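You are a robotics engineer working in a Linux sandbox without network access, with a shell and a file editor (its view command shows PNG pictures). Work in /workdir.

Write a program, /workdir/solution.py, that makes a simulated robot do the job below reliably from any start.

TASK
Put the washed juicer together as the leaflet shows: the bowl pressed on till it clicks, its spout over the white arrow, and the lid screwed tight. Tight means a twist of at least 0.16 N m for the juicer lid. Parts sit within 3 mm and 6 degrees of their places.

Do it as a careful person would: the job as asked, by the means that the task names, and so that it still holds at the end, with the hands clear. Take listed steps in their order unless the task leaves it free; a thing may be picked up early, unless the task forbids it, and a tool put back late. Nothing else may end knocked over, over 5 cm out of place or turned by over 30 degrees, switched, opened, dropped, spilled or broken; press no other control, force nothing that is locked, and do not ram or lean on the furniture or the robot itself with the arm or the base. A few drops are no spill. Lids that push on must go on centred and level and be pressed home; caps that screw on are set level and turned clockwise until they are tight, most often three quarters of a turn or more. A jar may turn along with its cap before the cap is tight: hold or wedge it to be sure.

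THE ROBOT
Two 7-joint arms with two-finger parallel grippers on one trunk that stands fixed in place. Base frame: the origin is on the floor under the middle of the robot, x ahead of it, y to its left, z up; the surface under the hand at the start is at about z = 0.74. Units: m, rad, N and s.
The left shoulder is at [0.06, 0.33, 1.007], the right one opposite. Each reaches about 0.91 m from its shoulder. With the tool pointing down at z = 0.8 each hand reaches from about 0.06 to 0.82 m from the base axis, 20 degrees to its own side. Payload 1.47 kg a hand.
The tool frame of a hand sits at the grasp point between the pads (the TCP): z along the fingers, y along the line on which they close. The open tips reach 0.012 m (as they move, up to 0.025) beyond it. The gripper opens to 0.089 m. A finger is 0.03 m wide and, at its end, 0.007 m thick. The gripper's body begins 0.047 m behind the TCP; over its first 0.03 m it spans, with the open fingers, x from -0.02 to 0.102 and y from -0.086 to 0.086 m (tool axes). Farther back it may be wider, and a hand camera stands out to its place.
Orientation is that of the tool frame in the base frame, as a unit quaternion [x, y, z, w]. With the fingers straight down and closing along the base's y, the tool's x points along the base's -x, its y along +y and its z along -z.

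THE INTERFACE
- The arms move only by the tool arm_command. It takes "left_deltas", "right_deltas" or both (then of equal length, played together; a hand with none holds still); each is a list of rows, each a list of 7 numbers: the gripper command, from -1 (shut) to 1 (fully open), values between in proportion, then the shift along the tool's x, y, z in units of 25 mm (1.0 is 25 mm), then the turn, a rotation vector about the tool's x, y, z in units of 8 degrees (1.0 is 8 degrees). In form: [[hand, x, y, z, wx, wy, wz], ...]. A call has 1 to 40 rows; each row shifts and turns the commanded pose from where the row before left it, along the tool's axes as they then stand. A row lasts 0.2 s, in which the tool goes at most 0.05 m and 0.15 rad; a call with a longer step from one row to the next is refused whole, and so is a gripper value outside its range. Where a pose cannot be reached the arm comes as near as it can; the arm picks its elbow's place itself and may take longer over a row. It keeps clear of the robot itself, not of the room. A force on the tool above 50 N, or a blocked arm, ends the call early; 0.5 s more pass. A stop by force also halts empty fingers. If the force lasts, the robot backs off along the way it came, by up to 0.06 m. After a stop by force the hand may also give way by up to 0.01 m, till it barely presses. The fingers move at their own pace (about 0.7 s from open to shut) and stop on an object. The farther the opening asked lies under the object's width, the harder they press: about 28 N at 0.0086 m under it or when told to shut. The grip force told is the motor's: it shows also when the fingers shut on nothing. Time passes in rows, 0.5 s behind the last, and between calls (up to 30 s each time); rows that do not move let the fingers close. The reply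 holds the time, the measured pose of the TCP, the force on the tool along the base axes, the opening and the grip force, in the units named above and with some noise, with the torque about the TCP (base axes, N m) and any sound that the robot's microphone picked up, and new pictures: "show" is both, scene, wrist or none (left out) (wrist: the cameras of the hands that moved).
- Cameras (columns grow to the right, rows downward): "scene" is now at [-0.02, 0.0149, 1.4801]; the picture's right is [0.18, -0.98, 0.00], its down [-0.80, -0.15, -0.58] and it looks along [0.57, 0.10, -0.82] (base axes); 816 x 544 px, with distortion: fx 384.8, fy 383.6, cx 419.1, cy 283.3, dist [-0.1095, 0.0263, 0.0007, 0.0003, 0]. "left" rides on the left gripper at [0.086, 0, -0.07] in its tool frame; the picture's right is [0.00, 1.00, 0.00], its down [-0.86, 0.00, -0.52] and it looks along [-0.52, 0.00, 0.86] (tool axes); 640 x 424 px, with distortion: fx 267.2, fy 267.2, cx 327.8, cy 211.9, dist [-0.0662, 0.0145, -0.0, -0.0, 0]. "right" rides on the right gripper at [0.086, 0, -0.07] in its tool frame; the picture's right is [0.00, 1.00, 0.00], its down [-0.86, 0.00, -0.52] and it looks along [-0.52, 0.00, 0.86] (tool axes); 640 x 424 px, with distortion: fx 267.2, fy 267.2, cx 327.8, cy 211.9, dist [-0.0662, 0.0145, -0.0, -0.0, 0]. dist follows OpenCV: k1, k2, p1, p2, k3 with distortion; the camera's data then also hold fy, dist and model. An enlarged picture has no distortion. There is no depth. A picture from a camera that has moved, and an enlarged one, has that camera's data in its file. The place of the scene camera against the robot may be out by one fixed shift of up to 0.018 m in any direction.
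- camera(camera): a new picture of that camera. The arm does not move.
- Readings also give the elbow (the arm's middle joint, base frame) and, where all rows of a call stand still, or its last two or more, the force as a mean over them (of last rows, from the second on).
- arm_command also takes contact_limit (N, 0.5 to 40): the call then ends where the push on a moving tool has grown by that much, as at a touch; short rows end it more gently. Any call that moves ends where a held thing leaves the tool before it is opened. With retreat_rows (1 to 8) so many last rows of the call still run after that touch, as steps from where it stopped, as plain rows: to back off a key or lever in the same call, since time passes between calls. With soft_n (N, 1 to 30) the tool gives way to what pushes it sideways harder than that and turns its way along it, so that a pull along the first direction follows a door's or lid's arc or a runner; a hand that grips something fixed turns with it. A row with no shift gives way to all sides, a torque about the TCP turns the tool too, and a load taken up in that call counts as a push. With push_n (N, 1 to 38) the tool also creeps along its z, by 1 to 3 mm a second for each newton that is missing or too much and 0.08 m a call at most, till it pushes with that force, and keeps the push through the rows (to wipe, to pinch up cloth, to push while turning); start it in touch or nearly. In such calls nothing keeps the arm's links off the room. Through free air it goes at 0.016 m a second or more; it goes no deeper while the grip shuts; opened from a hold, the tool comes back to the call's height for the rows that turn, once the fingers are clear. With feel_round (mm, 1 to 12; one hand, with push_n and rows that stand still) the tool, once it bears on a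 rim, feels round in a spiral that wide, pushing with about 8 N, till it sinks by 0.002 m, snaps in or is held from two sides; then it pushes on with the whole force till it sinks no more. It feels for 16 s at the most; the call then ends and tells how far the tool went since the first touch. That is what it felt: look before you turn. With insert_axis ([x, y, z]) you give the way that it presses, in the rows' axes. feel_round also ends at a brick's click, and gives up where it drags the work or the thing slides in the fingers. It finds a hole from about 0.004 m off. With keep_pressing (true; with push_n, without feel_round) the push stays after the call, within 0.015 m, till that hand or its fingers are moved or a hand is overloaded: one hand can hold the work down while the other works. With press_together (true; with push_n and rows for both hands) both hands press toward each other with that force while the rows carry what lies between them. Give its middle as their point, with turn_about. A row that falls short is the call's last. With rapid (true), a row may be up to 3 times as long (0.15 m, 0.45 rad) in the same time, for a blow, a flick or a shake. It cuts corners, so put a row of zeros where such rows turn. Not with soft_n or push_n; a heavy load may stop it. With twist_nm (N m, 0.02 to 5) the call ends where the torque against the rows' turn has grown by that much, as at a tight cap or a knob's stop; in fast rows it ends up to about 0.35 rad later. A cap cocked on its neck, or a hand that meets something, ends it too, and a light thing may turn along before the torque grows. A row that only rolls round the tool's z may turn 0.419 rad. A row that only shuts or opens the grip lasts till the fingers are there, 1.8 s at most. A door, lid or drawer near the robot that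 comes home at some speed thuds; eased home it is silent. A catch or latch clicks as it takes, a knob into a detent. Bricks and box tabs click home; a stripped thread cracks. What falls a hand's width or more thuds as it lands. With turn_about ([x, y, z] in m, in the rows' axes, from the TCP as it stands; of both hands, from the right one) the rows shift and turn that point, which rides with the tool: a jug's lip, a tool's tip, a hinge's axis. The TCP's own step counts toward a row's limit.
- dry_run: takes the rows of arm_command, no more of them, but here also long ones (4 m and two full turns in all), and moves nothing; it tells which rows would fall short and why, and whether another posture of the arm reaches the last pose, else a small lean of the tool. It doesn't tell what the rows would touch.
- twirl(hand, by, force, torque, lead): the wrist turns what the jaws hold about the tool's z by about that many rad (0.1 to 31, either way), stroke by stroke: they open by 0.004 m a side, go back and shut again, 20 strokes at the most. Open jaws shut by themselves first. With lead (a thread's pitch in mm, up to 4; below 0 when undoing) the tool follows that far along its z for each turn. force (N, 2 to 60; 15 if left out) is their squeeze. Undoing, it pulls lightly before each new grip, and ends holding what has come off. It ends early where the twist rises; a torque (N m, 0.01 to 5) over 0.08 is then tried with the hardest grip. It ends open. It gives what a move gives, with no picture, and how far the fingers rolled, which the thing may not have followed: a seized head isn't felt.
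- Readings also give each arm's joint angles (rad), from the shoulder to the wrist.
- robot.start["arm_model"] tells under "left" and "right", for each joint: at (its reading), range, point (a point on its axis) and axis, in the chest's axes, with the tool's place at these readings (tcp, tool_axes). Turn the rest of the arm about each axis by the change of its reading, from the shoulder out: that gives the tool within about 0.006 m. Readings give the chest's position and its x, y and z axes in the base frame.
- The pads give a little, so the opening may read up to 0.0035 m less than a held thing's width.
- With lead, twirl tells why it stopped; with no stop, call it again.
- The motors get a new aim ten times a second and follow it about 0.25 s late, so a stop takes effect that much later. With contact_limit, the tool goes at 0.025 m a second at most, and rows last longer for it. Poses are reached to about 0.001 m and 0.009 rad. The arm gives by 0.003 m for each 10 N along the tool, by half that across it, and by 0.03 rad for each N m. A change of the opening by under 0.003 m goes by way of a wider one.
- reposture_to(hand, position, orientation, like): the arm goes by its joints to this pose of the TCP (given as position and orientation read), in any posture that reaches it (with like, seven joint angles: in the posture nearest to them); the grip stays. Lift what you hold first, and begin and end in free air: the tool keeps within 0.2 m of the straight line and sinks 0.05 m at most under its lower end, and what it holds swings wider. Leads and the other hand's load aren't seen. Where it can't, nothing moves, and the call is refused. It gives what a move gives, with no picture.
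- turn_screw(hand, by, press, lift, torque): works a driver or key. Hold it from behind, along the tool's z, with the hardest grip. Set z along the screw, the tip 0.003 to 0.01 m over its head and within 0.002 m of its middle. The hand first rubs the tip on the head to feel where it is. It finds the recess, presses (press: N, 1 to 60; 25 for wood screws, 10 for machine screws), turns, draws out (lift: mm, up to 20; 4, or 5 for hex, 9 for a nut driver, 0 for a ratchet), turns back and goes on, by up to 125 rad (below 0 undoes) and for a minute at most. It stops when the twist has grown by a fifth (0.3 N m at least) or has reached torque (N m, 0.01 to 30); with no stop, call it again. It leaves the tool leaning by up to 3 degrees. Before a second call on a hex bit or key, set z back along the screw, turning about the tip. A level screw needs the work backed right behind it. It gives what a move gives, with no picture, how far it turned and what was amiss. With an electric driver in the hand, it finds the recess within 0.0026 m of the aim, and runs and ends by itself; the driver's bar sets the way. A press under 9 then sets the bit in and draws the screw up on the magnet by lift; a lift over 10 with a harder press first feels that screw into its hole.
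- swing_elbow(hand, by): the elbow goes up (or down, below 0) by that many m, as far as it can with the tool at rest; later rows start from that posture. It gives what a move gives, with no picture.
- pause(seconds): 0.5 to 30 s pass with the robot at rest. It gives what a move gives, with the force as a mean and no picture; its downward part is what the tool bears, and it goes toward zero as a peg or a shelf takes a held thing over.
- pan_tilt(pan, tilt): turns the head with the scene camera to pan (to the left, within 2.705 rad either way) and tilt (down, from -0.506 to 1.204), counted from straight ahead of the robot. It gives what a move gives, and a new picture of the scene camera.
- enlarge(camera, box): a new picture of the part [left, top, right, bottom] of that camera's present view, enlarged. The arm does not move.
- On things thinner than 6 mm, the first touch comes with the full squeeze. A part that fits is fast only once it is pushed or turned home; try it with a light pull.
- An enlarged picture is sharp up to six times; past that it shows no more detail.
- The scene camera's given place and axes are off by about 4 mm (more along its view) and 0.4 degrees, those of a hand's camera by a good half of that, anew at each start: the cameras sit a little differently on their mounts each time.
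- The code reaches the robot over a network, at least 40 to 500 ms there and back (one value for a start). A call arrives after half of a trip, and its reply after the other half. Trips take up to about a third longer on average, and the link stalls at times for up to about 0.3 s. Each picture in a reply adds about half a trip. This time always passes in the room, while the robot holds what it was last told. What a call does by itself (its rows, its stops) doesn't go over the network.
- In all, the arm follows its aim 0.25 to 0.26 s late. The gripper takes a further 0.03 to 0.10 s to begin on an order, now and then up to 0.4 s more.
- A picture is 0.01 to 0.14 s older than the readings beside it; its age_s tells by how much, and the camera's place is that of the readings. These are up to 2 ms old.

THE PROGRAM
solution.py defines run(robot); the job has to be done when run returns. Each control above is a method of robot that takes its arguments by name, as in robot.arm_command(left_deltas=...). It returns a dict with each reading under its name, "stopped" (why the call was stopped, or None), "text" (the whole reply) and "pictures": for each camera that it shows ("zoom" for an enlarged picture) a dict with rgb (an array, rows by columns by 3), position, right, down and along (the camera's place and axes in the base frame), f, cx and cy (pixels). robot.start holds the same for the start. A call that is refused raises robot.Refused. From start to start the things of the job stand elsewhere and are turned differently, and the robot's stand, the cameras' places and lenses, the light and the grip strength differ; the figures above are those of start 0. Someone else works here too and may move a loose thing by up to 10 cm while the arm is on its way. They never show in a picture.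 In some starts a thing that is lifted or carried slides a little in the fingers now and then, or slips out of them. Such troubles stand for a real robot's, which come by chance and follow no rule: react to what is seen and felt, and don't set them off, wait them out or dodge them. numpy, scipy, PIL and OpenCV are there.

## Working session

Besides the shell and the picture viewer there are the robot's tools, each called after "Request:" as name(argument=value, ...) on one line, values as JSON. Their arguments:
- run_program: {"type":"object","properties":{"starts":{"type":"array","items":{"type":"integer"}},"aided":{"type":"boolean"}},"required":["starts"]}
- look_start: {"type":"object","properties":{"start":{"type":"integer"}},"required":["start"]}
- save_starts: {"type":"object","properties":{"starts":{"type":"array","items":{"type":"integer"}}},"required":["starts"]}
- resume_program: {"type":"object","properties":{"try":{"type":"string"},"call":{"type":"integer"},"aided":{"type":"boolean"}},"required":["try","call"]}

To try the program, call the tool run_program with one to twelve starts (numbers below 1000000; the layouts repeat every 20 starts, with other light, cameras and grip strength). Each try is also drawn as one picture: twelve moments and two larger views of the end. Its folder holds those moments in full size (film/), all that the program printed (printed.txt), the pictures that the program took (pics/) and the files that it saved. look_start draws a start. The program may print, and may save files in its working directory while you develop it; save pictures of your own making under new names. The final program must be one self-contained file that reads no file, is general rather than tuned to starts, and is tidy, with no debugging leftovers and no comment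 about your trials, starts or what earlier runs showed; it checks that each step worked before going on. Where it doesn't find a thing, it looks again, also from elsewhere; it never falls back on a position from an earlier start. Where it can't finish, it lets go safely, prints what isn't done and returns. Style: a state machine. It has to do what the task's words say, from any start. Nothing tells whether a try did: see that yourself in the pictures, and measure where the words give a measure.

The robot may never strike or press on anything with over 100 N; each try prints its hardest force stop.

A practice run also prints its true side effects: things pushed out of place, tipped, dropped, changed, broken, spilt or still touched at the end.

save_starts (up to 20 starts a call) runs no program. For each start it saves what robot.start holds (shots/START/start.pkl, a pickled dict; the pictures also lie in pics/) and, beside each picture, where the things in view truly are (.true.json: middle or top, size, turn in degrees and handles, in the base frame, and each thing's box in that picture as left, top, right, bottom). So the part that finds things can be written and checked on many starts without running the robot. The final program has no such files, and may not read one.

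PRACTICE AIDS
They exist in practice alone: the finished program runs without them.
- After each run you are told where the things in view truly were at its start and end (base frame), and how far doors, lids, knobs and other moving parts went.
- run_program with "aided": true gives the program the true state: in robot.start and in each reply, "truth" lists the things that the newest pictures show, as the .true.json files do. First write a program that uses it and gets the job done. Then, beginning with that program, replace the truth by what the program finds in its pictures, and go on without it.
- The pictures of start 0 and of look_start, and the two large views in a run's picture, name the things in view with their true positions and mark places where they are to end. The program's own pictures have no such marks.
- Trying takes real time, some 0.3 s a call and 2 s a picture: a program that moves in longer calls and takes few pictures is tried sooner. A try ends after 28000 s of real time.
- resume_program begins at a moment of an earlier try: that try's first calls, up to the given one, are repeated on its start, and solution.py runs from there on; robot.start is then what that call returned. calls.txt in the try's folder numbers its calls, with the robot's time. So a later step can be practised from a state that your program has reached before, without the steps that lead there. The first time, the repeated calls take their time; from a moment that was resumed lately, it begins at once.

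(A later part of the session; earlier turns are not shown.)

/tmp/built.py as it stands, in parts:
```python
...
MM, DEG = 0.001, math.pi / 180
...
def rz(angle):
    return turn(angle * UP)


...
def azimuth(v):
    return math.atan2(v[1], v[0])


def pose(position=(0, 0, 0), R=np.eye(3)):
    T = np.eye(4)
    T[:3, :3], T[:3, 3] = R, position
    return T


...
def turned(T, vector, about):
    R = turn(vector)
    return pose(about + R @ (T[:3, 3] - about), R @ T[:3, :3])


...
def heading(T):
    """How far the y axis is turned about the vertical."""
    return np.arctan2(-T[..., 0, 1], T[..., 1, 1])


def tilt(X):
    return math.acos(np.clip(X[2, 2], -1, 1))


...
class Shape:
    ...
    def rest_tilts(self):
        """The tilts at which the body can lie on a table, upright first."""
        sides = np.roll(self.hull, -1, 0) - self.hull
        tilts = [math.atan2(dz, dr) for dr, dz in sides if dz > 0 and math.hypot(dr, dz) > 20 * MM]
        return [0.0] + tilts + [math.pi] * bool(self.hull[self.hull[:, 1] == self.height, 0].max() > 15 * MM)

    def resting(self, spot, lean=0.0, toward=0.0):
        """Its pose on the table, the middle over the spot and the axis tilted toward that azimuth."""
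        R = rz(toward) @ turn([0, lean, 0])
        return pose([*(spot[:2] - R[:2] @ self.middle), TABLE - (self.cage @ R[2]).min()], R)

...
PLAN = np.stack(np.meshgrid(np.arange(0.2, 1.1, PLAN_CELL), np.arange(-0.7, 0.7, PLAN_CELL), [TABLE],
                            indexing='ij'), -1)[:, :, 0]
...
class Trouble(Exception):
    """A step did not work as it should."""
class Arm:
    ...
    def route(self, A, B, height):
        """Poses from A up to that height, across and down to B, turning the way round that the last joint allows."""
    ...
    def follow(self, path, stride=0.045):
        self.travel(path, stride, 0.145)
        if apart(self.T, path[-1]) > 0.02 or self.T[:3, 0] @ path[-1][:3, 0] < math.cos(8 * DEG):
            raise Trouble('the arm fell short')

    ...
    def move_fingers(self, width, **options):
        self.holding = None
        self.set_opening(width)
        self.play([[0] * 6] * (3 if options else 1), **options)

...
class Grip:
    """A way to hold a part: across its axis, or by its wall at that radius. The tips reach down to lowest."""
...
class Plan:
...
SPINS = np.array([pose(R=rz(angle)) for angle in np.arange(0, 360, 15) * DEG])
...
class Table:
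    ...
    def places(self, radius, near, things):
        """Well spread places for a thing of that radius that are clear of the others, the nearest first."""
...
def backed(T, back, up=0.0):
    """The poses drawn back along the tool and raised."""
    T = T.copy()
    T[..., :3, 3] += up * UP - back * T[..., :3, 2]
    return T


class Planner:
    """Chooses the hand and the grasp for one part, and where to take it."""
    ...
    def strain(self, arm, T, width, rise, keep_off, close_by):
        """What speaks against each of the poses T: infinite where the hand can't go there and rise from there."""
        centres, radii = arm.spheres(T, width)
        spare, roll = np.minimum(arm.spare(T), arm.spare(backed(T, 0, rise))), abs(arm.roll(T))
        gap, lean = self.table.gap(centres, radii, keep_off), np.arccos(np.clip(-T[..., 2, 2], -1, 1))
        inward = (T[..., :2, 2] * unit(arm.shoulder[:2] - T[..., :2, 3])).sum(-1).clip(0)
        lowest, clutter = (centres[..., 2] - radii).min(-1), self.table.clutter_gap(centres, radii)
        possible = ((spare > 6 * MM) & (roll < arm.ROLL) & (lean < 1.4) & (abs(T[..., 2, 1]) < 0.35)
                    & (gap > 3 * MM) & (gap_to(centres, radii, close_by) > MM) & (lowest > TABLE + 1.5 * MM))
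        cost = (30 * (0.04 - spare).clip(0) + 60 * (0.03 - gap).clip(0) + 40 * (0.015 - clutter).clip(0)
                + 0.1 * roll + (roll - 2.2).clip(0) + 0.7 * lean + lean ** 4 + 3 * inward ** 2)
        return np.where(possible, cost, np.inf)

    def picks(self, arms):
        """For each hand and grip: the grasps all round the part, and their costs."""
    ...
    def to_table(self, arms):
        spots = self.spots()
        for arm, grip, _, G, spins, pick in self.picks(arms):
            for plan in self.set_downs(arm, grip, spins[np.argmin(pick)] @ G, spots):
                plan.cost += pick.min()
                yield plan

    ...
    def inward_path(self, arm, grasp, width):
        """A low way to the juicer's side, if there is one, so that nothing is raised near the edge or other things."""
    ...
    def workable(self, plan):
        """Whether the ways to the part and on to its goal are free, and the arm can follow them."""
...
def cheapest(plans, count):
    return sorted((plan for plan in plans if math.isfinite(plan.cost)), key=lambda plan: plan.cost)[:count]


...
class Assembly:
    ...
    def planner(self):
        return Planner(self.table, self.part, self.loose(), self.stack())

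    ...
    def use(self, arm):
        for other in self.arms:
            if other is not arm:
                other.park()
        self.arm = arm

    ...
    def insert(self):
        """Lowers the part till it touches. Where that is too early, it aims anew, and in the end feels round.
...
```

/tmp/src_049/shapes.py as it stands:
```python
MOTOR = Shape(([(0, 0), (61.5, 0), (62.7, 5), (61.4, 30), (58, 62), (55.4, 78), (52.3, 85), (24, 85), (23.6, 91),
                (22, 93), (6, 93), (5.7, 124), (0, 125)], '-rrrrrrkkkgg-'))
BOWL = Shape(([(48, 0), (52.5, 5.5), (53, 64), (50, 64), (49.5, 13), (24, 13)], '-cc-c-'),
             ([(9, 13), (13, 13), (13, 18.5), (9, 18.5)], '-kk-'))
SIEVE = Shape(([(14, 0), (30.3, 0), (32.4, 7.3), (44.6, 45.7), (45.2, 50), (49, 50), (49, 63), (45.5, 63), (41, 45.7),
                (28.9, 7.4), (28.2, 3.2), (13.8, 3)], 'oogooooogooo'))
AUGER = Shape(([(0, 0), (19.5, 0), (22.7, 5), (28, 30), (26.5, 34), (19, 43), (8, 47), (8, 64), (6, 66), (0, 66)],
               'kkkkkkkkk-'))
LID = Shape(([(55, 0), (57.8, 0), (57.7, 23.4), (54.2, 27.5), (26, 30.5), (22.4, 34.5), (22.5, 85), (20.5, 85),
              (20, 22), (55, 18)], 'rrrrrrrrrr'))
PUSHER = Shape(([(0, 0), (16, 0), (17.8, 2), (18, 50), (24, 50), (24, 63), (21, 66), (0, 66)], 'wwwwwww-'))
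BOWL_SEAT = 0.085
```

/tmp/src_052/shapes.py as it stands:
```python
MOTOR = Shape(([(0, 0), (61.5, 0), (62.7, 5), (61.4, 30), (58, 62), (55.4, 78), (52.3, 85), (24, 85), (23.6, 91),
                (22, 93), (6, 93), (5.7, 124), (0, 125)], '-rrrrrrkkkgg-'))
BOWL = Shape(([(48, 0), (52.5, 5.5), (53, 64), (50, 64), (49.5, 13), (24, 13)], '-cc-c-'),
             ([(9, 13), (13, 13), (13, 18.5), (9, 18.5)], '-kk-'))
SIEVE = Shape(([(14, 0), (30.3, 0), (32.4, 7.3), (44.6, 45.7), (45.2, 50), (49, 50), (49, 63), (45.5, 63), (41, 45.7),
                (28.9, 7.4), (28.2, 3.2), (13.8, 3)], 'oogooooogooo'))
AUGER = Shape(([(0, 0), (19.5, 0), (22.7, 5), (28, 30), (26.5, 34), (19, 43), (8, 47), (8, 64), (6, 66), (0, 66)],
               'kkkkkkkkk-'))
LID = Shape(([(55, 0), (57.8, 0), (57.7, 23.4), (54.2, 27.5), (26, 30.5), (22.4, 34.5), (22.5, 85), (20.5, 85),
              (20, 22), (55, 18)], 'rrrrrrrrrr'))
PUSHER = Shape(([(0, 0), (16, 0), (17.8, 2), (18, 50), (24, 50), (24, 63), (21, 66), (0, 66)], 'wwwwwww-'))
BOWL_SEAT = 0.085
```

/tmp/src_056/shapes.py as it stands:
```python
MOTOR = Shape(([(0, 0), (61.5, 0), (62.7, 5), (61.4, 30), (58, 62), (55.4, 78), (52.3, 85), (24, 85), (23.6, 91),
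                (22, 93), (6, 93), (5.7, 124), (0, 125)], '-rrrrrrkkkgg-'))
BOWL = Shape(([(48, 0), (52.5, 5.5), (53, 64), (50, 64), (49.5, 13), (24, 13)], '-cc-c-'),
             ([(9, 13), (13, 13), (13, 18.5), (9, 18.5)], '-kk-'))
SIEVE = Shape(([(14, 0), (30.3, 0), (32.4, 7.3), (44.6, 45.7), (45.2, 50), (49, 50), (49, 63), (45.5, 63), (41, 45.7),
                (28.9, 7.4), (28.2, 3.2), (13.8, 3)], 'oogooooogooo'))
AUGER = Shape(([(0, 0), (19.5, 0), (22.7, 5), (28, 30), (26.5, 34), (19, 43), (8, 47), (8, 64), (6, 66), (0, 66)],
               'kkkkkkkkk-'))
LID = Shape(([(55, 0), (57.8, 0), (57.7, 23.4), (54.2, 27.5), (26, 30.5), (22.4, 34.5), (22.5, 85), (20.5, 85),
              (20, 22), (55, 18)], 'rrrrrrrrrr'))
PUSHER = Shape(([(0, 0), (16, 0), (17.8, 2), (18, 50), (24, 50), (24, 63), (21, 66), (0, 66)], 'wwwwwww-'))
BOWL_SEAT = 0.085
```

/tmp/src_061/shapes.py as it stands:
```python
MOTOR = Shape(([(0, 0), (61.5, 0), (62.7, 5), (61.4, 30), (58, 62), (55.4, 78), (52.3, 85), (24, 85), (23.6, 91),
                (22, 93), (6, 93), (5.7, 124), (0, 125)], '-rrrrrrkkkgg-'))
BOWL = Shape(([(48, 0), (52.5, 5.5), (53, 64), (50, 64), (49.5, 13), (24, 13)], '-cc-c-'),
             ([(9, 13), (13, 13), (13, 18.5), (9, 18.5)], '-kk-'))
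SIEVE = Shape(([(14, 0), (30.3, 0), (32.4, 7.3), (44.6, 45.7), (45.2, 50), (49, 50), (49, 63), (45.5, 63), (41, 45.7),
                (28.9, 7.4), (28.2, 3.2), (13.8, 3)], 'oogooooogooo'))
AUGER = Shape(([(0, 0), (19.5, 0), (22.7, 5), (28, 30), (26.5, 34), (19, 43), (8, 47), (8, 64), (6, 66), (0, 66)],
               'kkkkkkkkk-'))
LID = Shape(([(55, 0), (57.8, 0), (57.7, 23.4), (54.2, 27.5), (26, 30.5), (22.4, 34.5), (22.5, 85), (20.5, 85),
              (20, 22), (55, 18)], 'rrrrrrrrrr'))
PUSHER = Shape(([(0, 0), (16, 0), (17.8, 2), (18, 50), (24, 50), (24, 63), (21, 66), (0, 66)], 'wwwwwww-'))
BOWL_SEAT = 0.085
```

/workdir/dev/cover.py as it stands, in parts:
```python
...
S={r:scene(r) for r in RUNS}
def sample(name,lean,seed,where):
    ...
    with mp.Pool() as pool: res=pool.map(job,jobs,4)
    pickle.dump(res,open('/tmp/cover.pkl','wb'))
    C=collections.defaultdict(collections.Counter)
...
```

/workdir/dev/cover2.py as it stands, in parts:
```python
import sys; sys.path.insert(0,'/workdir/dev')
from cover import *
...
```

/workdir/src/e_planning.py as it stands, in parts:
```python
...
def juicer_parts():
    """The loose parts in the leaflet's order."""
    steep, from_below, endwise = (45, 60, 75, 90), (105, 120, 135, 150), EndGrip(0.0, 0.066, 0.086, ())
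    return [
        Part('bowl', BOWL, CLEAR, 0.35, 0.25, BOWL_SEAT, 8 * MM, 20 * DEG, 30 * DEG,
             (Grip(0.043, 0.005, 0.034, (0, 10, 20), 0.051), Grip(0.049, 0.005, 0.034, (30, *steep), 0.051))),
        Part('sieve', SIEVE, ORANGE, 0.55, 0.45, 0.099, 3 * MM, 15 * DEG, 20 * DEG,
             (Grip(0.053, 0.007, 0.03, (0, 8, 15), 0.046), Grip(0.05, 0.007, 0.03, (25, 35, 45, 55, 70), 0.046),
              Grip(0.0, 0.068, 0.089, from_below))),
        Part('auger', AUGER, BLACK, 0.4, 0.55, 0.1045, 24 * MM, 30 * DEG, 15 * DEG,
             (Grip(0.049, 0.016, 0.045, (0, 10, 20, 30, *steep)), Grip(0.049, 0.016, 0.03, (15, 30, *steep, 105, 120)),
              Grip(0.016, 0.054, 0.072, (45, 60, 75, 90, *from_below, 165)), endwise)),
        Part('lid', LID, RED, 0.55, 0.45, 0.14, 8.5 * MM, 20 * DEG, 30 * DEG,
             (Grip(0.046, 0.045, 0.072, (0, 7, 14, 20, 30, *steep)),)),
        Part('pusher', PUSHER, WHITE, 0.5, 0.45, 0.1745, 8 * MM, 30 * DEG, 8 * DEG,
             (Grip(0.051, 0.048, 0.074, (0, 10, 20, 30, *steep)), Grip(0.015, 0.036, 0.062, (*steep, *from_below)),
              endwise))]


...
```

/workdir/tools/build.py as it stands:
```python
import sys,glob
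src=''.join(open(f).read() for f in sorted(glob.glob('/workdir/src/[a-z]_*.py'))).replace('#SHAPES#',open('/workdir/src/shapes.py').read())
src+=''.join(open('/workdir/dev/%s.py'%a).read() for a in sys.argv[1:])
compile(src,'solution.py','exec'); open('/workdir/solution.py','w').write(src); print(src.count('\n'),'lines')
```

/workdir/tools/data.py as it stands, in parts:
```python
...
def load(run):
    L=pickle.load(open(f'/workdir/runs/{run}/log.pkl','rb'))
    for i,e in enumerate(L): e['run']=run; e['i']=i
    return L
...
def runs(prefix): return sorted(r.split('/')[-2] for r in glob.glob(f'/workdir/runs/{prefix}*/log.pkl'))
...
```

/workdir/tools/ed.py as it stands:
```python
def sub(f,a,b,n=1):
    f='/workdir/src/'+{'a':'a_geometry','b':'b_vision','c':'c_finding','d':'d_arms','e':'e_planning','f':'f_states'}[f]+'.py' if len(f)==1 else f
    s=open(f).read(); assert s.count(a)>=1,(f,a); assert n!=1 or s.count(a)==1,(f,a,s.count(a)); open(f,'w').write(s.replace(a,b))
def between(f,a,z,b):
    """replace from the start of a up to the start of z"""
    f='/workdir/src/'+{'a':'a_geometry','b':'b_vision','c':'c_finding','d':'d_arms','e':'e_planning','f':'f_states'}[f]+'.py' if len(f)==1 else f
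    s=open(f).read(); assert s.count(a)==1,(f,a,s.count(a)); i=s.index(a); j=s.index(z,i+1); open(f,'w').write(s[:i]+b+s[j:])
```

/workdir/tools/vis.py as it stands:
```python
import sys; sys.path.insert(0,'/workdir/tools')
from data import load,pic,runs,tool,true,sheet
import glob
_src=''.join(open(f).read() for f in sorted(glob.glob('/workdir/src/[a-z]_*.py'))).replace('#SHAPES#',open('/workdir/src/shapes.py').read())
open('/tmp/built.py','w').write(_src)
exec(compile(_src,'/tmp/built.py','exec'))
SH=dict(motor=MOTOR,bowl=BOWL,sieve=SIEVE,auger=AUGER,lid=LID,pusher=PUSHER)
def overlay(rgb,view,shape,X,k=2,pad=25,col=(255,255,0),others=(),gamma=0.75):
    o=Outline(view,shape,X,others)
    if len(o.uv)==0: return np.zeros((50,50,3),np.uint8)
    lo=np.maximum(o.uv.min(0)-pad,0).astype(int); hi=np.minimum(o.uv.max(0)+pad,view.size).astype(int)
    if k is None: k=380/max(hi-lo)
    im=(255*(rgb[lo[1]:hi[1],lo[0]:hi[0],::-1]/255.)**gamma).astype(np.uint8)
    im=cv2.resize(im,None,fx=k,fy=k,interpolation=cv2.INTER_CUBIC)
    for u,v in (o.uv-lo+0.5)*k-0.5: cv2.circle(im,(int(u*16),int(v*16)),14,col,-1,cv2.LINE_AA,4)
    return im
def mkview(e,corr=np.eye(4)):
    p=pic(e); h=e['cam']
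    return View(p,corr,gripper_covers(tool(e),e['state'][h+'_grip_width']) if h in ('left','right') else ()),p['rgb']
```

```bash
cd /workdir && cat > dev/cover3.py <<'EOF'
import sys; sys.path.insert(0,'/workdir/dev')
from cover import *
import vis,inspect,textwrap
res=pickle.load(open('/tmp/cover.pkl','rb'))
SRC=open('/tmp/built.py').read()
def method(name,subs):
    i=SRC.index('    def %s('%name); j=SRC.index('\n    def ',i+5); s=textwrap.dedent(SRC[i:j])
    for a,b in subs: assert a in s,a; s=s.replace(a,b)
    ns={}; exec(s,vis.__dict__,ns); return ns[name]
V={'side':[('< 0.35','< 0.56')],'side.75':[('< 0.35','< 0.75')],'gap':[('gap > 3 * MM','gap > -3 * MM')],'low':[('TABLE + 1.5 * MM','TABLE - 6 * MM')],'spare':[('spare > 6 * MM','spare > -0.1')]}
V['side+gap']=V['side']+V['gap']; V['side+gap+low']=V['side+gap']+V['low']
def job3(a):
    run,part=sample(*a); arms,sc=S[run]; t,loose,stack,M=sc[part.name]; out=[]
    for k,s in V.items():
        Planner.strain=method('strain',s); pl=Planner(t,part,loose,stack)
        if list(pl.picks(arms)): out.append(k)
    return a,out,np.round(part.X[:2,3]-M[:2,3],2),round(M[0,3],2),round(azimuth(part.X[:3,2])/DEG)
with mp.Pool() as pool: out=pool.map(job3,[a for a,k in res if k in('none','shove')],2)
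C=collections.defaultdict(collections.Counter)
for (n,lean,s,w),ks,*r in out:
    C[n,round(lean/DEG),w]['n']+=1
    for k in ks: C[n,round(lean/DEG),w][k]+=1
for k,c in C.items(): print(k,dict(c))
EOF
time python3 dev/cover3.py
```

```text
('auger', 0, 'leaflet') {'n': 1, 'spare': 1}
('auger', 0, 'motor') {'n': 2, 'side': 2, 'side.75': 2, 'gap': 2, 'low': 2, 'spare': 2, 'side+gap': 2, 'side+gap+low': 2}
('auger', 78, 'leaflet') {'n': 6, 'side+gap+low': 4, 'gap': 1, 'side+gap': 1}
('auger', 78, 'motor') {'n': 4, 'side.75': 2, 'gap': 3, 'side+gap': 3, 'side+gap+low': 3, 'side': 1, 'low': 1, 'spare': 1}
('auger', 122, 'free') {'n': 3, 'gap': 2, 'spare': 1, 'side+gap': 2, 'side+gap+low': 3}
('auger', 122, 'leaflet') {'n': 16, 'side+gap+low': 5, 'gap': 3, 'side+gap': 4, 'low': 1}
('auger', 122, 'motor') {'n': 12, 'gap': 7, 'side+gap': 8, 'side+gap+low': 9, 'spare': 1, 'side': 1, 'side.75': 1}
('pusher', 0, 'leaflet') {'n': 2, 'spare': 2}
('pusher', 0, 'motor') {'n': 1, 'gap': 1, 'spare': 1, 'side+gap': 1, 'side+gap+low': 1}
('pusher', 83, 'leaflet') {'n': 6, 'side+gap': 4, 'side+gap+low': 4, 'spare': 1, 'gap': 3, 'low': 1}
('pusher', 83, 'motor') {'n': 3, 'spare': 2, 'gap': 1, 'low': 1, 'side+gap': 1, 'side+gap+low': 1}
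('pusher', 180, 'leaflet') {'n': 2, 'spare': 2}
('pusher', 180, 'motor') {'n': 4, 'spare': 4, 'gap': 1, 'side+gap': 1, 'side+gap+low': 1}
real	0m45.255s
user	1m17.933s
sys	0m0.337s
```

```bash
cd /workdir && cat > dev/ends.py <<'EOF'


_DROPPED=set(); _TODO={'auger':[3,2,1],'pusher':[2,1]}; _RNG=np.random.default_rng(int(_time.time()*1000)%2**31)
def HOOK(self,spy,name):
    p=self.part if self.todo else None
    if name=='carry' and self.plan.seating and p.name not in _DROPPED and p.name in _TODO:
        _DROPPED.add(p.name); arm,plan=self.arm,self.plan
        lead=self.planner().inward_path(arm,plan.grasp,plan.grip.width)
        if lead: arm.follow(lead,0.03)
        U=backed(arm.T,0,0.015); U=turned(U,U[:3,1]*-0.9,U[:3,3]); arm.follow(arm.route(arm.T,U,U[2,3]))
        arm.move_fingers(plan.grip.width+0.014); spy.say('FORCED TIP'); raise Trouble('tipped on purpose')
    if name=='choose' and p.name in _DROPPED and tilt(p.X)>60*DEG:
        while _TODO[p.name]:
            k=_TODO[p.name].pop(0); grips=p.grips; g=grips[k]
            if p.name=='auger' and k==2: g=Grip(g.lowest,g.width,g.opening,(120,135,150,165))
            if p.name=='auger' and k==1: g=Grip(g.lowest,g.width,g.opening,(90,105,120))
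            if p.name=='pusher' and k==1: g=Grip(g.lowest,g.width,g.opening,(45,60))
            p.grips=(g,); pl=self.planner(); plans=cheapest([q for q in pl.to_table(self.arms)],60); p.grips=grips
            for plan in plans:
                if tilt(plan.goal)>60*DEG and pl.workable(plan):
                    self.plan,self.misses=plan,0; self.use(plan.arm); self.rounds=1; spy.say('FORCED GRIP',k); return self.approach
            spy.say('NO PLAN for grip',k)
EOF
python3 tools/build.py wrap ends
```

```text
1786 lines
```

Request:
run_program(starts=[193,196,200,202], aided=true)

```text
start 193: the program ran to its end; ended at 579 s after 291 calls; force stops 0; side effects: none; picture: runs/063_start193/film.png
truly, at the start (base frame, m): juicer sieve middle [0.726, -0.136, 0.771], turned -161.0 degrees; juicer auger middle [0.74, 0.086, 0.773], turned 157.0 degrees; juicer pusher middle [0.561, -0.143, 0.773], turned -19.0 degrees; juicer bowl middle [0.544, 0.252, 0.772], turned 111.0 degrees; juicer lid middle [0.436, -0.068, 0.782], turned -35.0 degrees; juicer motor middle [0.62, 0.025, 0.802], turned -90.0 degrees
truly, at the end (base frame, m): juicer sieve middle [0.591, 0.036, 0.87], turned -113.0 degrees; juicer auger middle [0.591, 0.036, 0.877], turned 121.0 degrees; juicer pusher middle [0.59, 0.036, 0.947], turned 71.0 degrees; juicer bowl middle [0.578, 0.015, 0.857], turned -58.0 degrees; juicer lid middle [0.591, 0.036, 0.922], turned 2.0 degrees; yellow bottle collar middle [0.505, 0.505, 0.751], turned 90.0 degrees; blue bottle hood middle [0.515, 0.415, 0.762], turned 90.0 degrees; filter seal middle [0.58, -0.765, 0.76], turned 90.0 degrees; mineral cartridge middle [0.655, -0.625, 0.785], turned 90.0 degrees; blue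 bottle collar middle [0.595, 0.505, 0.751], turned 90.0 degrees; filter seal middle [0.58, -0.84, 0.76], turned 90.0 degrees; baby bottle caddy middle [0.645, 0.725, 0.76], turned -90.0 degrees; pink bottle hood middle [0.605, 0.415, 0.762], turned 90.0 degrees; seal board middle [0.58, -0.84, 0.749], turned -90.0 degrees; sediment cartridge middle [0.705, -0.555, 0.785], turned 90.0 degrees
carry: tipped on purpose
carry: tipped on purpose
take_hold: the fingers did not close on the pusher
The juicer is put together.

start 196: the program ran to its end; ended at 660 s after 385 calls; force stops 0; side effects: none; picture: runs/063_start196/film.png
truly, at the start (base frame, m): juicer sieve middle [0.683, -0.185, 0.771], turned -147.0 degrees; juicer auger middle [0.726, -0.061, 0.773], turned 122.0 degrees; juicer pusher middle [0.418, -0.096, 0.773], turned 23.0 degrees; juicer bowl middle [0.648, 0.183, 0.772], turned -151.0 degrees; juicer lid middle [0.425, 0.114, 0.782], turned -95.0 degrees; juicer motor middle [0.57, -0.025, 0.802], turned -90.0 degrees; blue bottle hood middle [0.465, 0.365, 0.762], turned 90.0 degrees; pink bottle hood middle [0.555, 0.365, 0.762], turned 90.0 degrees
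truly, at the end (base frame, m): juicer sieve middle [0.554, -0.032, 0.87], turned -171.0 degrees; juicer pusher middle [0.554, -0.033, 0.947], turned 12.0 degrees; juicer bowl middle [0.53, -0.028, 0.857], turned -127.0 degrees; juicer lid middle [0.554, -0.031, 0.922], turned -90.0 degrees; yellow bottle collar middle [0.455, 0.455, 0.751], turned 90.0 degrees; mineral cartridge middle [0.605, -0.675, 0.785], turned 90.0 degrees; baby bottle caddy middle [0.595, 0.675, 0.76], turned -90.0 degrees; blue bottle collar middle [0.545, 0.455, 0.751], turned 90.0 degrees; filter seal middle [0.53, -0.815, 0.76], turned 90.0 degrees; blue bottle hood middle [0.465, 0.365, 0.762], turned 90.0 degrees; sediment cartridge middle [0.655, -0.605, 0.785], turned 90.0 degrees; pink bottle hood middle [0.555, 0.365, 0.762], turned 90.0 degrees; filter seal middle [0.53, -0.89, 0.76], turned 90.0 degrees; pink bottle collar middle [0.635, 0.455, 0.751], turned 90.0 degrees; blue baby bottle middle [0.465, 0.975, 0.8], turned -130.0 degrees; seal board middle [0.53, -0.89, 0.749], turned -90.0 degrees
carry: tipped on purpose
carry: the part slipped out of the fingers
carry: tipped on purpose
take_hold: the fingers did not close on the pusher
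take_hold: the fingers did not close on the pusher
set_down: the pusher has shifted in the fingers
carry: the part slipped out of the fingers
The juicer is put together.

start 200: the program ran to its end; ended at 989 s after 406 calls; force stops 0; side effects: jc pusher on the floor; picture: runs/063_start200/film.png
truly, at the start (base frame, m): juicer sieve middle [0.64, -0.172, 0.771], turned 91.0 degrees; juicer auger middle [0.716, -0.052, 0.773], turned -37.0 degrees; juicer pusher middle [0.43, -0.172, 0.773], turned 73.0 degrees; juicer bowl middle [0.569, 0.222, 0.772], turned 49.0 degrees; juicer lid middle [0.406, 0.022, 0.782], turned 59.0 degrees; juicer motor middle [0.57, -0.025, 0.802], turned -90.0 degrees; blue bottle hood middle [0.465, 0.365, 0.762], turned 90.0 degrees; pink bottle hood middle [0.555, 0.365, 0.762], turned 90.0 degrees; yellow bottle hood middle [0.645, 0.365, 0.762], turned 90.0 degrees; yellow bottle collar middle [0.455, 0.455, 0.751], turned 90.0 degrees
truly, at the end (base frame, m): juicer sieve middle [0.535, -0.029, 0.87], turned 75.0 degrees; juicer pusher middle [0.392, -0.051, 0.022], turned 88.0 degrees; juicer bowl middle [0.51, -0.027, 0.857], turned -122.0 degrees; juicer lid middle [0.534, -0.029, 0.922], turned -30.0 degrees; yellow bottle collar middle [0.455, 0.455, 0.751], turned 90.0 degrees; baby bottle caddy middle [0.595, 0.675, 0.76], turned -90.0 degrees; blue bottle collar middle [0.545, 0.455, 0.751], turned 90.0 degrees; blue bottle hood middle [0.465, 0.365, 0.762], turned 90.0 degrees; sediment cartridge middle [0.655, -0.605, 0.785], turned 90.0 degrees; pink bottle hood middle [0.555, 0.365, 0.762], turned 90.0 degrees; pink bottle collar middle [0.635, 0.455, 0.751], turned 90.0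 degrees; blue baby bottle middle [0.465, 0.975, 0.8], turned -130.0 degrees
carry: tipped on purpose
carry: tipped on purpose
take_hold: the fingers did not close on the pusher
take_hold: the fingers did not close on the pusher
carry: the part slipped out of the fingers
approach: the pusher is not where it was
approach: the pusher is not where it was
approach: the pusher is not where it was
search: the pusher is not to be seen
Not done: the pusher is not in its place.

start 202: the program ran to its end; ended at 666 s after 408 calls; force stops 0; side effects: none; picture: runs/063_start202/film.png
truly, at the start (base frame, m): juicer sieve middle [0.695, -0.195, 0.771], turned 18.0 degrees; juicer auger middle [0.524, -0.239, 0.773], turned 32.0 degrees; juicer pusher middle [0.436, -0.136, 0.773], turned -161.0 degrees; juicer bowl middle [0.622, 0.224, 0.772], turned 166.0 degrees; juicer lid middle [0.414, 0.059, 0.782], turned 72.0 degrees; juicer motor middle [0.57, -0.025, 0.802], turned -90.0 degrees
truly, at the end (base frame, m): juicer sieve middle [0.57, -0.024, 0.87], turned 34.0 degrees; juicer pusher middle [0.57, -0.024, 0.947], turned 153.0 degrees; juicer bowl middle [0.548, -0.036, 0.857], turned -91.0 degrees; juicer lid middle [0.57, -0.025, 0.922], turned 30.0 degrees; yellow bottle collar middle [0.455, 0.455, 0.751], turned 90.0 degrees; mineral cartridge middle [0.605, -0.675, 0.785], turned 90.0 degrees; baby bottle caddy middle [0.595, 0.675, 0.76], turned -90.0 degrees; blue bottle collar middle [0.545, 0.455, 0.751], turned 90.0 degrees; filter seal middle [0.53, -0.815, 0.76], turned 90.0 degrees; sediment cartridge middle [0.655, -0.605, 0.785], turned 90.0 degrees; blue bottle hood middle [0.465, 0.365, 0.762], turned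 90.0 degrees; pink bottle hood middle [0.555, 0.365, 0.762], turned 90.0 degrees; filter seal middle [0.53, -0.89, 0.76], turned 90.0 degrees; pink bottle collar middle [0.635, 0.455, 0.751], turned 90.0 degrees; blue baby bottle middle [0.465, 0.975, 0.8], turned -130.0 degrees; seal board middle [0.53, -0.89, 0.749], turned -90.0 degrees
carry: tipped on purpose
close_in: the arm fell short
carry: tipped on purpose
take_hold: the fingers did not close on the pusher
set_down: the pusher has shifted in the fingers
The juicer is put together.
```

```bash
cd /workdir && cp dev/cand_061.py solution.py; python3 - <<'EOF'
import sys; sys.path.insert(0,'/workdir/tools')
from data import *
for r in runs('063'):
    L=load(r); last=None; print(r)
    for e in L:
        t=e['truth'].get('bowl')
        if t and t['centre'][2]>0.85 and t['centre'][2]<0.86:
            k=(round(t['centre'][0],3),round(t['centre'][1],3),round(t['yaw']))
            if last is None or abs(k[2]-last[2])>2 or abs(k[0]-last[0])+abs(k[1]-last[1])>0.004: print('   call',e['n'],e['tag'],e['name'],k); last=k
EOF
for s in 193 196 200 202; do echo == $s; grep -E "FORCED|NO PLAN|!!|choose +(auger|pusher)|take_hol +(auger|pusher)|set_down" runs/063_start$s/trace.txt | sed -E 's/ +/ /g; s/\([0-9.]+s\)//; s/roll [^ ]+ //' | cut -c1-135; done
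```

```text
063_start193
   call 47 check bowl (0.599, 0.014, -90)
   call 94 survey auger (0.578, 0.015, -58)
063_start196
   call 55 check bowl (0.549, -0.036, -90)
   call 102 survey auger (0.531, -0.028, -127)
063_start200
   call 47 check bowl (0.549, -0.036, -89)
   call 94 survey auger (0.51, -0.027, -122)
063_start202
   call 47 check bowl (0.548, -0.036, -91)
== 193
 77 150.6 choose auger l at [739 86 773] t0 plan c0.7 seat1 lam10 lean 10/10 goal [0.62 0.02 0.84] t0 
 87 170.4 take_hol auger l at [739 85 780] t0 err [-0.7 0.7 -0.5] t1 w 16.2 over -97.0 
 89 175.4 FORCED TIP
 89 175.4 !! carry Trouble('tipped on purpose')
 96 188.0 FORCED GRIP 3
 96 188.0 choose auger l at [481 103 768] t74 plan c13.9 seat0 lam90 lean 22/12 goal [0.49 0.13 0.76] t78 
106 209.7 take_hol auger l at [483 102 775] t73 err [ 1.4 -2.1 -0.1] t75 w 66.1 over -79.2 
110 217.1 set_down auger l at [464 148 767] t78 err [-1.1 -1. -1.2] t80 w 66.1 over -84.4 
116 228.4 NO PLAN for grip 2
117 228.4 FORCED GRIP 1
117 228.4 choose auger l at [466 150 768] t79 plan c13.3 seat0 lam90 lean 19/12 goal [0.47 0.12 0.76] t78 
127 247.9 take_hol auger l at [465 151 776] t80 err [0.5 0.6 1.3] t79 w 15.9 over -74.2 
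131 254.5 set_down auger l at [439 132 771] t78 err [0.1 0.3 1.6] t77 w 15.7 over -80.8 
138 265.1 choose auger l at [439 121 768] t75 plan c1.6 seat1 lam30 lean 45/30 goal [0.59 0.04 0.84] t0 
148 287.2 take_hol auger l at [437 120 776] t76 err [-0.5 1.3 -0.4] t75 w 15.9 over -76.7 
212 417.4 choose pusher r at [ 562 -145 773] t0 plan c0.3 seat1 lam10 lean 10/10 goal [0.59 0.04 0.91] t0 
222 435.4 take_hol pusher r at [ 561 -143 781] t0 err [ 0.1 -0.4 0.8] t0 w 47.4 over -166.7 
225 441.6 FORCED TIP
225 441.6 !! carry Trouble('tipped on purpose')
232 453.3 FORCED GRIP 2
232 453.3 choose pusher r at [ 576 -129 762] t80 plan c13.5 seat0 lam90 lean 10/7 goal [ 0.5 -0.12 0.76] t83 
242 474.6 take_hol pusher r at [ 574 -128 770] t83 err [-0.2 -0.6 0.5] t83 w 66.2 over -148.0 
246 487.2 set_down pusher r at [ 464 -122 762] t82 err [-0.5 0.1 1. ] t83 w 66.2 over -156.9 
253 499.2 FORCED GRIP 1
253 499.2 choose pusher r at [ 466 -128 762] t83 plan c13.4 seat0 lam60 lean 23/23 goal [ 0.48 -0.14 0.76] t83 
261 517.0 !! take_hold Trouble('the fingers did not close on the pusher')
261 517.0 take_hol pusher r at [ 464 -126 762] t82 
268 529.6 choose pusher r at [ 466 -124 762] t83 plan c2.0 seat1 lam30 lean 53/30 goal [0.59 0.04 0.91] t0 
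278 550.5 take_hol pusher r at [ 464 -122 769] t83 err [-0.5 -0.4 0.7] t83 w 47.3 over -150.0 
== 196
 85 144.1 choose auger r at [727 -60 773] t0 plan c0.3 seat1 lam10 lean 10/10 goal [ 0.57 -0.02 0.84] t0 
 95 161.7 take_hol auger r at [725 -62 780] t0 err [0.2 0.3 0.9] t0 w 15.4 over -97.6 
 97 166.2 FORCED TIP
 97 166.2 !! carry Trouble('tipped on purpose')
104 177.6 FORCED GRIP 3
104 177.6 choose auger r at [ 432 -137 773] t74 plan c14.6 seat0 lam90 lean 34/12 goal [ 0.47 -0.16 0.76] t78 
114 197.0 take_hol auger r at [ 433 -137 776] t75 err [ 0. 0.3 -0.1] t75 w 66.7 over -77.2 
118 204.9 set_down auger r at [ 436 -168 768] t78 err [ 1. -0. -0.3] t79 w 66.7 over -83.6 
124 215.1 NO PLAN for grip 2
125 215.1 FORCED GRIP 1
125 215.1 choose auger r at [ 439 -160 768] t76 plan c14.2 seat0 lam90 lean 21/12 goal [ 0.46 -0.16 0.76] t78 
135 233.4 take_hol auger r at [ 438 -159 777] t75 err [ 0.8 -0.2 1.1] t75 w 15.4 over -75.8 
139 241.0 set_down auger r at [ 429 -181 770] t78 err [1. 1. 0.7] t78 w 15.4 over -81.8 
146 250.7 choose auger r at [ 435 -187 768] t76 plan c1.6 seat1 lam30 lean 46/30 goal [ 0.56 -0.03 0.84] t0 
156 269.7 take_hol auger r at [ 432 -188 775] t77 err [-0.5 -0.2 0. ] t75 w 16.1 over -76.9 
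159 272.0 !! carry Trouble('the part slipped out of the fingers')
166 284.1 choose auger r at [ 419 -197 773] t0 plan c0.0 seat1 lam0 lean 0/0 goal [ 0.56 -0.03 0.84] t0 
176 299.5 take_hol auger r at [ 417 -197 781] t0 err [ 0.6 -0. 0.5] t0 w 15.8 over -96.0 
241 424.7 choose pusher r at [418 -92 773] t0 plan c0.5 seat1 lam0 lean 0/0 goal [ 0.55 -0.03 0.91] t0 
251 440.6 take_hol pusher r at [415 -91 780] t0 err [0.2 0.1 0.1] t0 w 47.7 over -167.4 
254 446.5 FORCED TIP
254 446.5 !! carry Trouble('tipped on purpose')
261 459.9 FORCED GRIP 2
261 459.9 choose pusher r at [ 562 -198 762] t81 plan c14.8 seat0 lam90 lean 31/7 goal [ 0.48 -0.19 0.76] t83 
271 477.7 take_hol pusher r at [ 557 -198 768] t83 err [-0.6 0.7 -0.2] t83 w 65.9 over -150.9 
275 487.8 set_down pusher r at [ 452 -208 761] t83 err [ 0.3 0.3 -0.7] t83 w 65.9 over -157.4 
282 497.5 FORCED GRIP 1
282 497.5 choose pusher r at [ 448 -198 761] t82 plan c13.4 seat0 lam60 lean 22/23 goal [ 0.46 -0.2 0.76] t83 
290 513.7 !! take_hold Trouble('the fingers did not close on the pusher')
290 513.7 take_hol pusher r at [ 445 -197 761] t82 
303 525.2 choose pusher r at [ 449 -198 762] t82 plan c2.1 seat0 lam45 lean 37/45 goal [ 0.42 -0.15 0.74] t0 
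311 542.6 !! take_hold Trouble('the fingers did not close on the pusher')
311 542.6 take_hol pusher r at [ 446 -198 762] t82 
324 554.2 choose pusher r at [ 449 -200 762] t82 plan c2.2 seat0 lam45 lean 37/45 goal [ 0.44 -0.21 0.74] t0 
334 573.1 take_hol pusher r at [ 446 -200 768] t83 err [-0.1 0.3 0.4] t83 w 47.1 over -150.3 
336 579.2 !! set_down Trouble('the pusher has shifted in the fingers')
336 579.2 set_down pusher r at [ 436 -207 803] t0 err [-0.9 0.1 -0. ] t0 w 47.1 over -144.5 
344 594.2 choose pusher r at [ 438 -210 773] t0 plan c0.0 seat1 lam0 lean 0/0 goal [ 0.55 -0.03 0.91] t0 
354 609.4 take_hol pusher r at [ 436 -209 781] t0 err [-0.4 1.1 0.2] t0 w 47.3 over -166.3 
356 613.8 !! carry Trouble('the part slipped out of the fingers')
363 624.4 choose pusher r at [ 554 -194 773] t0 plan c0.1 seat1 lam0 lean 0/0 goal [ 0.55 -0.03 0.91] t0 
373 639.9 take_hol pusher r at [ 550 -193 781] t0 err [-0.3 0.5 -0.5] t0 w 47.5 over -167.0 
== 200
 77 179.4 choose auger r at [716 -50 773] t0 plan c0.3 seat1 lam10 lean 10/10 goal [ 0.57 -0.03 0.84] t0 
 87 204.5 take_hol auger r at [717 -53 781] t0 err [0.4 0.1 0.4] t0 w 16.1 over -96.1 
 89 209.5 FORCED TIP
 89 209.5 !! carry Trouble('tipped on purpose')
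 96 223.4 FORCED GRIP 3
 96 223.4 choose auger r at [ 516 -191 768] t78 plan c15.1 seat0 lam90 lean 32/12 goal [ 0.5 -0.23 0.76] t78 
106 249.6 take_hol auger r at [ 515 -193 776] t75 err [-1.2 0.9 -0.3] t75 w 65.9 over -77.1 
110 260.0 set_down auger r at [ 464 -241 769] t78 err [ 0.1 1.1 -0.2] t77 w 65.9 over -82.4 
116 272.1 NO PLAN for grip 2
117 272.1 FORCED GRIP 1
117 272.1 choose auger r at [ 465 -232 768] t76 plan c15.1 seat0 lam90 lean 21/12 goal [ 0.47 -0.23 0.76] t78 
127 296.8 take_hol auger r at [ 466 -233 778] t76 err [ 0.6 -0.3 1.4] t75 w 15.5 over -74.3 
131 304.9 set_down auger r at [ 453 -248 769] t78 err [-0.2 0.5 0.9] t78 w 15.5 over -82.3 
138 316.6 choose auger r at [ 459 -251 768] t77 plan c2.1 seat1 lam30 lean 49/30 goal [ 0.54 -0.03 0.84] t0 
148 341.4 take_hol auger r at [ 459 -253 778] t77 err [-0.4 -1.1 1.6] t75 w 15.6 over -74.1 
211 500.8 choose pusher r at [ 430 -173 773] t0 plan c0.0 seat1 lam0 lean 0/0 goal [ 0.53 -0.03 0.91] t0 
221 522.8 take_hol pusher r at [ 429 -174 781] t0 err [-0.1 0.1 -0. ] t0 w 47.6 over -166.5 
224 529.4 FORCED TIP
224 529.4 !! carry Trouble('tipped on purpose')
231 542.5 FORCED GRIP 2
231 542.5 choose pusher r at [ 540 -190 762] t79 plan c13.6 seat0 lam90 lean 11/7 goal [ 0.44 -0.15 0.76] t83 
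241 567.1 take_hol pusher r at [ 540 -191 769] t83 err [ 0.7 1.1 -0.7] t83 w 66.0 over -149.3 
246 582.9 set_down pusher r at [ 412 -164 762] t83 err [-0.6 -1.2 -0.3] t83 w 66.0 over -157.0 
253 596.4 FORCED GRIP 1
253 596.4 choose pusher r at [ 408 -154 762] t82 plan c13.4 seat0 lam60 lean 22/23 goal [ 0.44 -0.17 0.76] t83 
261 618.4 !! take_hold Trouble('the fingers did not close on the pusher')
261 618.4 take_hol pusher r at [ 408 -155 761] t82 
274 632.5 choose pusher r at [ 408 -155 762] t82 plan c2.1 seat0 lam45 lean 37/45 goal [ 0.41 -0.18 0.74] t0 
282 658.4 !! take_hold Trouble('the fingers did not close on the pusher')
282 658.4 take_hol pusher r at [ 408 -156 761] t83 
295 673.9 choose pusher r at [ 409 -156 762] t82 plan c2.1 seat0 lam45 lean 37/45 goal [ 0.42 -0.18 0.74] t0 
305 704.2 take_hol pusher r at [ 409 -157 769] t83 err [-0.7 0.3 0.3] t83 w 47.3 over -149.2 
309 715.7 set_down pusher r at [ 416 -184 773] t0 err [-0.8 -0.4 -0.1] t1 w 47.3 over -174.6 
316 732.0 choose pusher r at [ 417 -185 773] t0 plan c0.1 seat1 lam0 lean 0/0 goal [ 0.53 -0.03 0.91] t0 
326 754.4 take_hol pusher r at [ 415 -186 780] t1 err [-0.5 1. -0.2] t1 w 47.7 over -167.7 
328 761.5 !! carry Trouble('the part slipped out of the fingers')
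339 792.5 choose pusher r at [ 704 -599 761] t83 plan c14.3 seat0 lam90 lean 7/7 goal [ 0.47 -0.27 0.76] t83 
342 796.5 !! approach Trouble('the pusher is not where it was')
353 830.3 choose pusher r at [ 705 -597 762] t83 plan c7.7 seat0 lam75 lean 17/75 goal [ 0.44 -0.27 0.74] t0 
356 834.1 !! approach Trouble('the pusher is not where it was')
371 876.2 choose pusher l at [333 217 762] t83 plan c2.2 seat1 lam30 lean 53/30 goal [ 0.53 -0.03 0.91] t0 
374 884.2 !! approach Trouble('the pusher is not where it was')
406 988.1 !! search Trouble('the pusher is not to be seen')
== 202
 77 138.4 choose auger r at [ 520 -239 773] t0 plan c0.0 seat1 lam0 lean 0/0 goal [ 0.57 -0.02 0.84] t0 
 87 154.3 take_hol auger r at [ 525 -238 782] t0 err [ 0.2 -0. 0.5] t0 w 15.7 over -96.0 
 90 159.6 FORCED TIP
 90 159.6 !! carry Trouble('tipped on purpose')
 97 170.1 FORCED GRIP 3
 97 170.1 choose auger r at [ 403 -248 768] t75 plan c13.6 seat0 lam90 lean 15/12 goal [ 0.47 -0.24 0.76] t78 
107 187.9 take_hol auger r at [ 408 -246 775] t74 err [-0.9 1.7 -0.7] t75 w 65.9 over -78.2 
111 193.1 set_down auger r at [ 437 -248 768] t78 err [-0.3 1.3 -0.4] t79 w 65.9 over -83.7 
117 202.2 NO PLAN for grip 2
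118 202.2 FORCED GRIP 1
118 202.2 choose auger r at [ 437 -249 768] t76 plan c13.3 seat0 lam90 lean 14/12 goal [ 0.46 -0.26 0.76] t78 
128 219.9 take_hol auger r at [ 442 -247 777] t75 err [ 0.3 -0.5 0.8] t75 w 15.5 over -76.0 
132 224.9 set_down auger r at [ 425 -265 769] t78 err [ 0. -0.2 0.8] t78 w 15.5 over -82.5 
150 233.8 choose auger r at [ 424 -264 768] t76 plan c2.0 seat0 lam45 lean 31/45 goal [ 0.43 -0.21 0.74] t0 
155 246.1 !! close_in Trouble('the arm fell short')
171 256.1 choose auger r at [ 424 -264 768] t76 plan c2.3 seat0 lam45 lean 33/45 goal [ 0.43 -0.21 0.74] t0 
181 277.7 take_hol auger r at [ 427 -263 776] t74 err [-0.4 -0.8 -0. ] t75 w 57.5 over -77.4 
185 287.7 set_down auger r at [ 432 -211 774] t0 err [0.1 1. 0.5] t0 w 57.5 over -104.0 
192 298.2 choose auger r at [ 428 -211 774] t0 plan c0.1 seat1 lam0 lean 0/0 goal [ 0.57 -0.02 0.84] t0 
202 312.9 take_hol auger r at [ 433 -211 781] t1 err [-0. -0.6 -0.3] t0 w 16.0 over -96.8 
269 439.4 choose pusher r at [ 434 -135 773] t0 plan c0.1 seat1 lam0 lean 0/0 goal [ 0.57 -0.02 0.91] t0 
279 454.4 take_hol pusher r at [ 437 -134 781] t0 err [-1.3 0.1 -0.4] t0 w 48.0 over -166.9 
282 460.3 FORCED TIP
282 460.3 !! carry Trouble('tipped on purpose')
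289 471.5 FORCED GRIP 2
289 471.5 choose pusher r at [ 569 -184 762] t81 plan c13.9 seat0 lam90 lean 18/7 goal [ 0.48 -0.18 0.76] t83 
299 489.2 take_hol pusher r at [ 573 -183 769] t83 err [1.4 1.1 0.4] t83 w 65.8 over -149.0 
304 503.2 set_down pusher r at [ 441 -192 761] t83 err [ 0.4 -1.8 -1. ] t82 w 65.8 over -157.7 
311 514.4 FORCED GRIP 1
311 514.4 choose pusher r at [ 439 -191 762] t82 plan c13.4 seat0 lam60 lean 22/23 goal [ 0.46 -0.2 0.76] t83 
321 531.9 take_hol pusher r at [ 441 -194 769] t82 err [ 0.4 -0.9 -0. ] t83 w 43.4 over -150.0 
325 537.7 set_down pusher r at [ 428 -204 761] t83 err [ 0.1 -1.2 0.4] t83 w 43.4 over -157.3 
338 549.8 choose pusher r at [ 426 -203 762] t82 plan c2.0 seat0 lam45 lean 37/45 goal [ 0.42 -0.22 0.74] t0 
346 566.6 !! take_hold Trouble('the fingers did not close on the pusher')
346 566.6 take_hol pusher r at [ 429 -203 762] t82 
359 577.6 choose pusher r at [ 425 -199 762] t82 plan c2.0 seat0 lam45 lean 37/45 goal [ 0.42 -0.21 0.74] t0 
369 598.4 take_hol pusher r at [ 428 -199 770] t83 err [-0.5 -0.5 0.3] t83 w 47.2 over -148.3 
371 604.2 !! set_down Trouble('the pusher has shifted in the fingers')
371 604.2 set_down pusher r at [ 415 -209 803] t0 err [-0.3 1.6 0.1] t0 w 47.2 over -144.4 
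379 620.0 choose pusher r at [ 411 -212 773] t0 plan c0.0 seat1 lam0 lean 0/0 goal [ 0.57 -0.02 0.91] t0 
386 630.4 choose pusher r at [ 490 -264 773] t0 plan c0.0 seat1 lam0 lean 0/0 goal [ 0.57 -0.02 0.91] t0 
396 644.1 take_hol pusher r at [ 490 -264 781] t0 err [-1.1 -0.6 -0.3] t0 w 47.2 over -166.8 
```

```bash
cd /workdir && cat > /tmp/p.py <<'EOF'
import sys; sys.path.insert(0,'/workdir/tools')
from ed import *
sub('e','''(45, 60, 75, 90, *from_below, 165)), endwise)),''','''(*steep, *from_below)), endwise)),''')
sub('e','''Grip(0.015, 0.036, 0.062, (*steep, *from_below)),''','''Grip(0.015, 0.036, 0.062, (90, *from_below)),''')
EOF
python3 /tmp/p.py; cat > dev/lay.py <<'EOF'


_STAGES={'auger':[1,2,2],'pusher':[1,1]}; _RNG=np.random.default_rng(int(_time.time()*1000)%2**31)
def HOOK(self,spy,name):
    p=self.part if self.todo else None
    if name=='choose' and _STAGES.get(p.name):
        if p.name=='auger' and len(_STAGES['auger'])==1 and tilt(p.X)>100*DEG: _STAGES['auger']=[]; spy.say('LAID'); return
        angle=p.shape.rest_tilts()[_STAGES[p.name].pop(0)]
        if p.name=='pusher': _STAGES['pusher']=[]
        pl=self.planner(); plans=[]
        spots=self.table.places(p.shape.radius+0.01,self.axis+[_RNG.uniform(0.05,0.2),_RNG.choice([-0.17,0.17]),0],pl.things+pl.stack)[:3]
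        at=np.array([pose(s*[1,1,0]) for s in spots])[:,None]
        for arm,grip,_,G,spins,pick in pl.picks(self.arms):
            if isinstance(grip,EndGrip): continue
            grasp=spins[np.argmin(pick)]@G; square=pose(R=rz(-heading(grasp))); sign=1 if (square@grasp)[0,2]>0 else -1
            goals=(at@SPINS@p.shape.resting(np.zeros(3),sign*angle)@square).reshape(-1,4,4)
            costs=pl.strain(arm,goals@grasp,grip.opening,0.04,pl.things+pl.stack,[])+_RNG.uniform(0,2,len(goals))
            plans.append(Plan(pick.min()+costs.min(),arm,grip,grasp,goals[np.argmin(costs)],False))
        for plan in cheapest(plans,15):
            if pl.workable(plan):
                self.plan,self.misses=plan,0; self.part.tried+=(p.X@plan.grasp,); self.use(plan.arm); self.rounds=0; spy.say('FORCED LAY',round(angle/DEG)); return self.approach
        spy.say('NO PLAN to lay')
EOF
python3 tools/build.py wrap lay
```

```text
1786 lines
```

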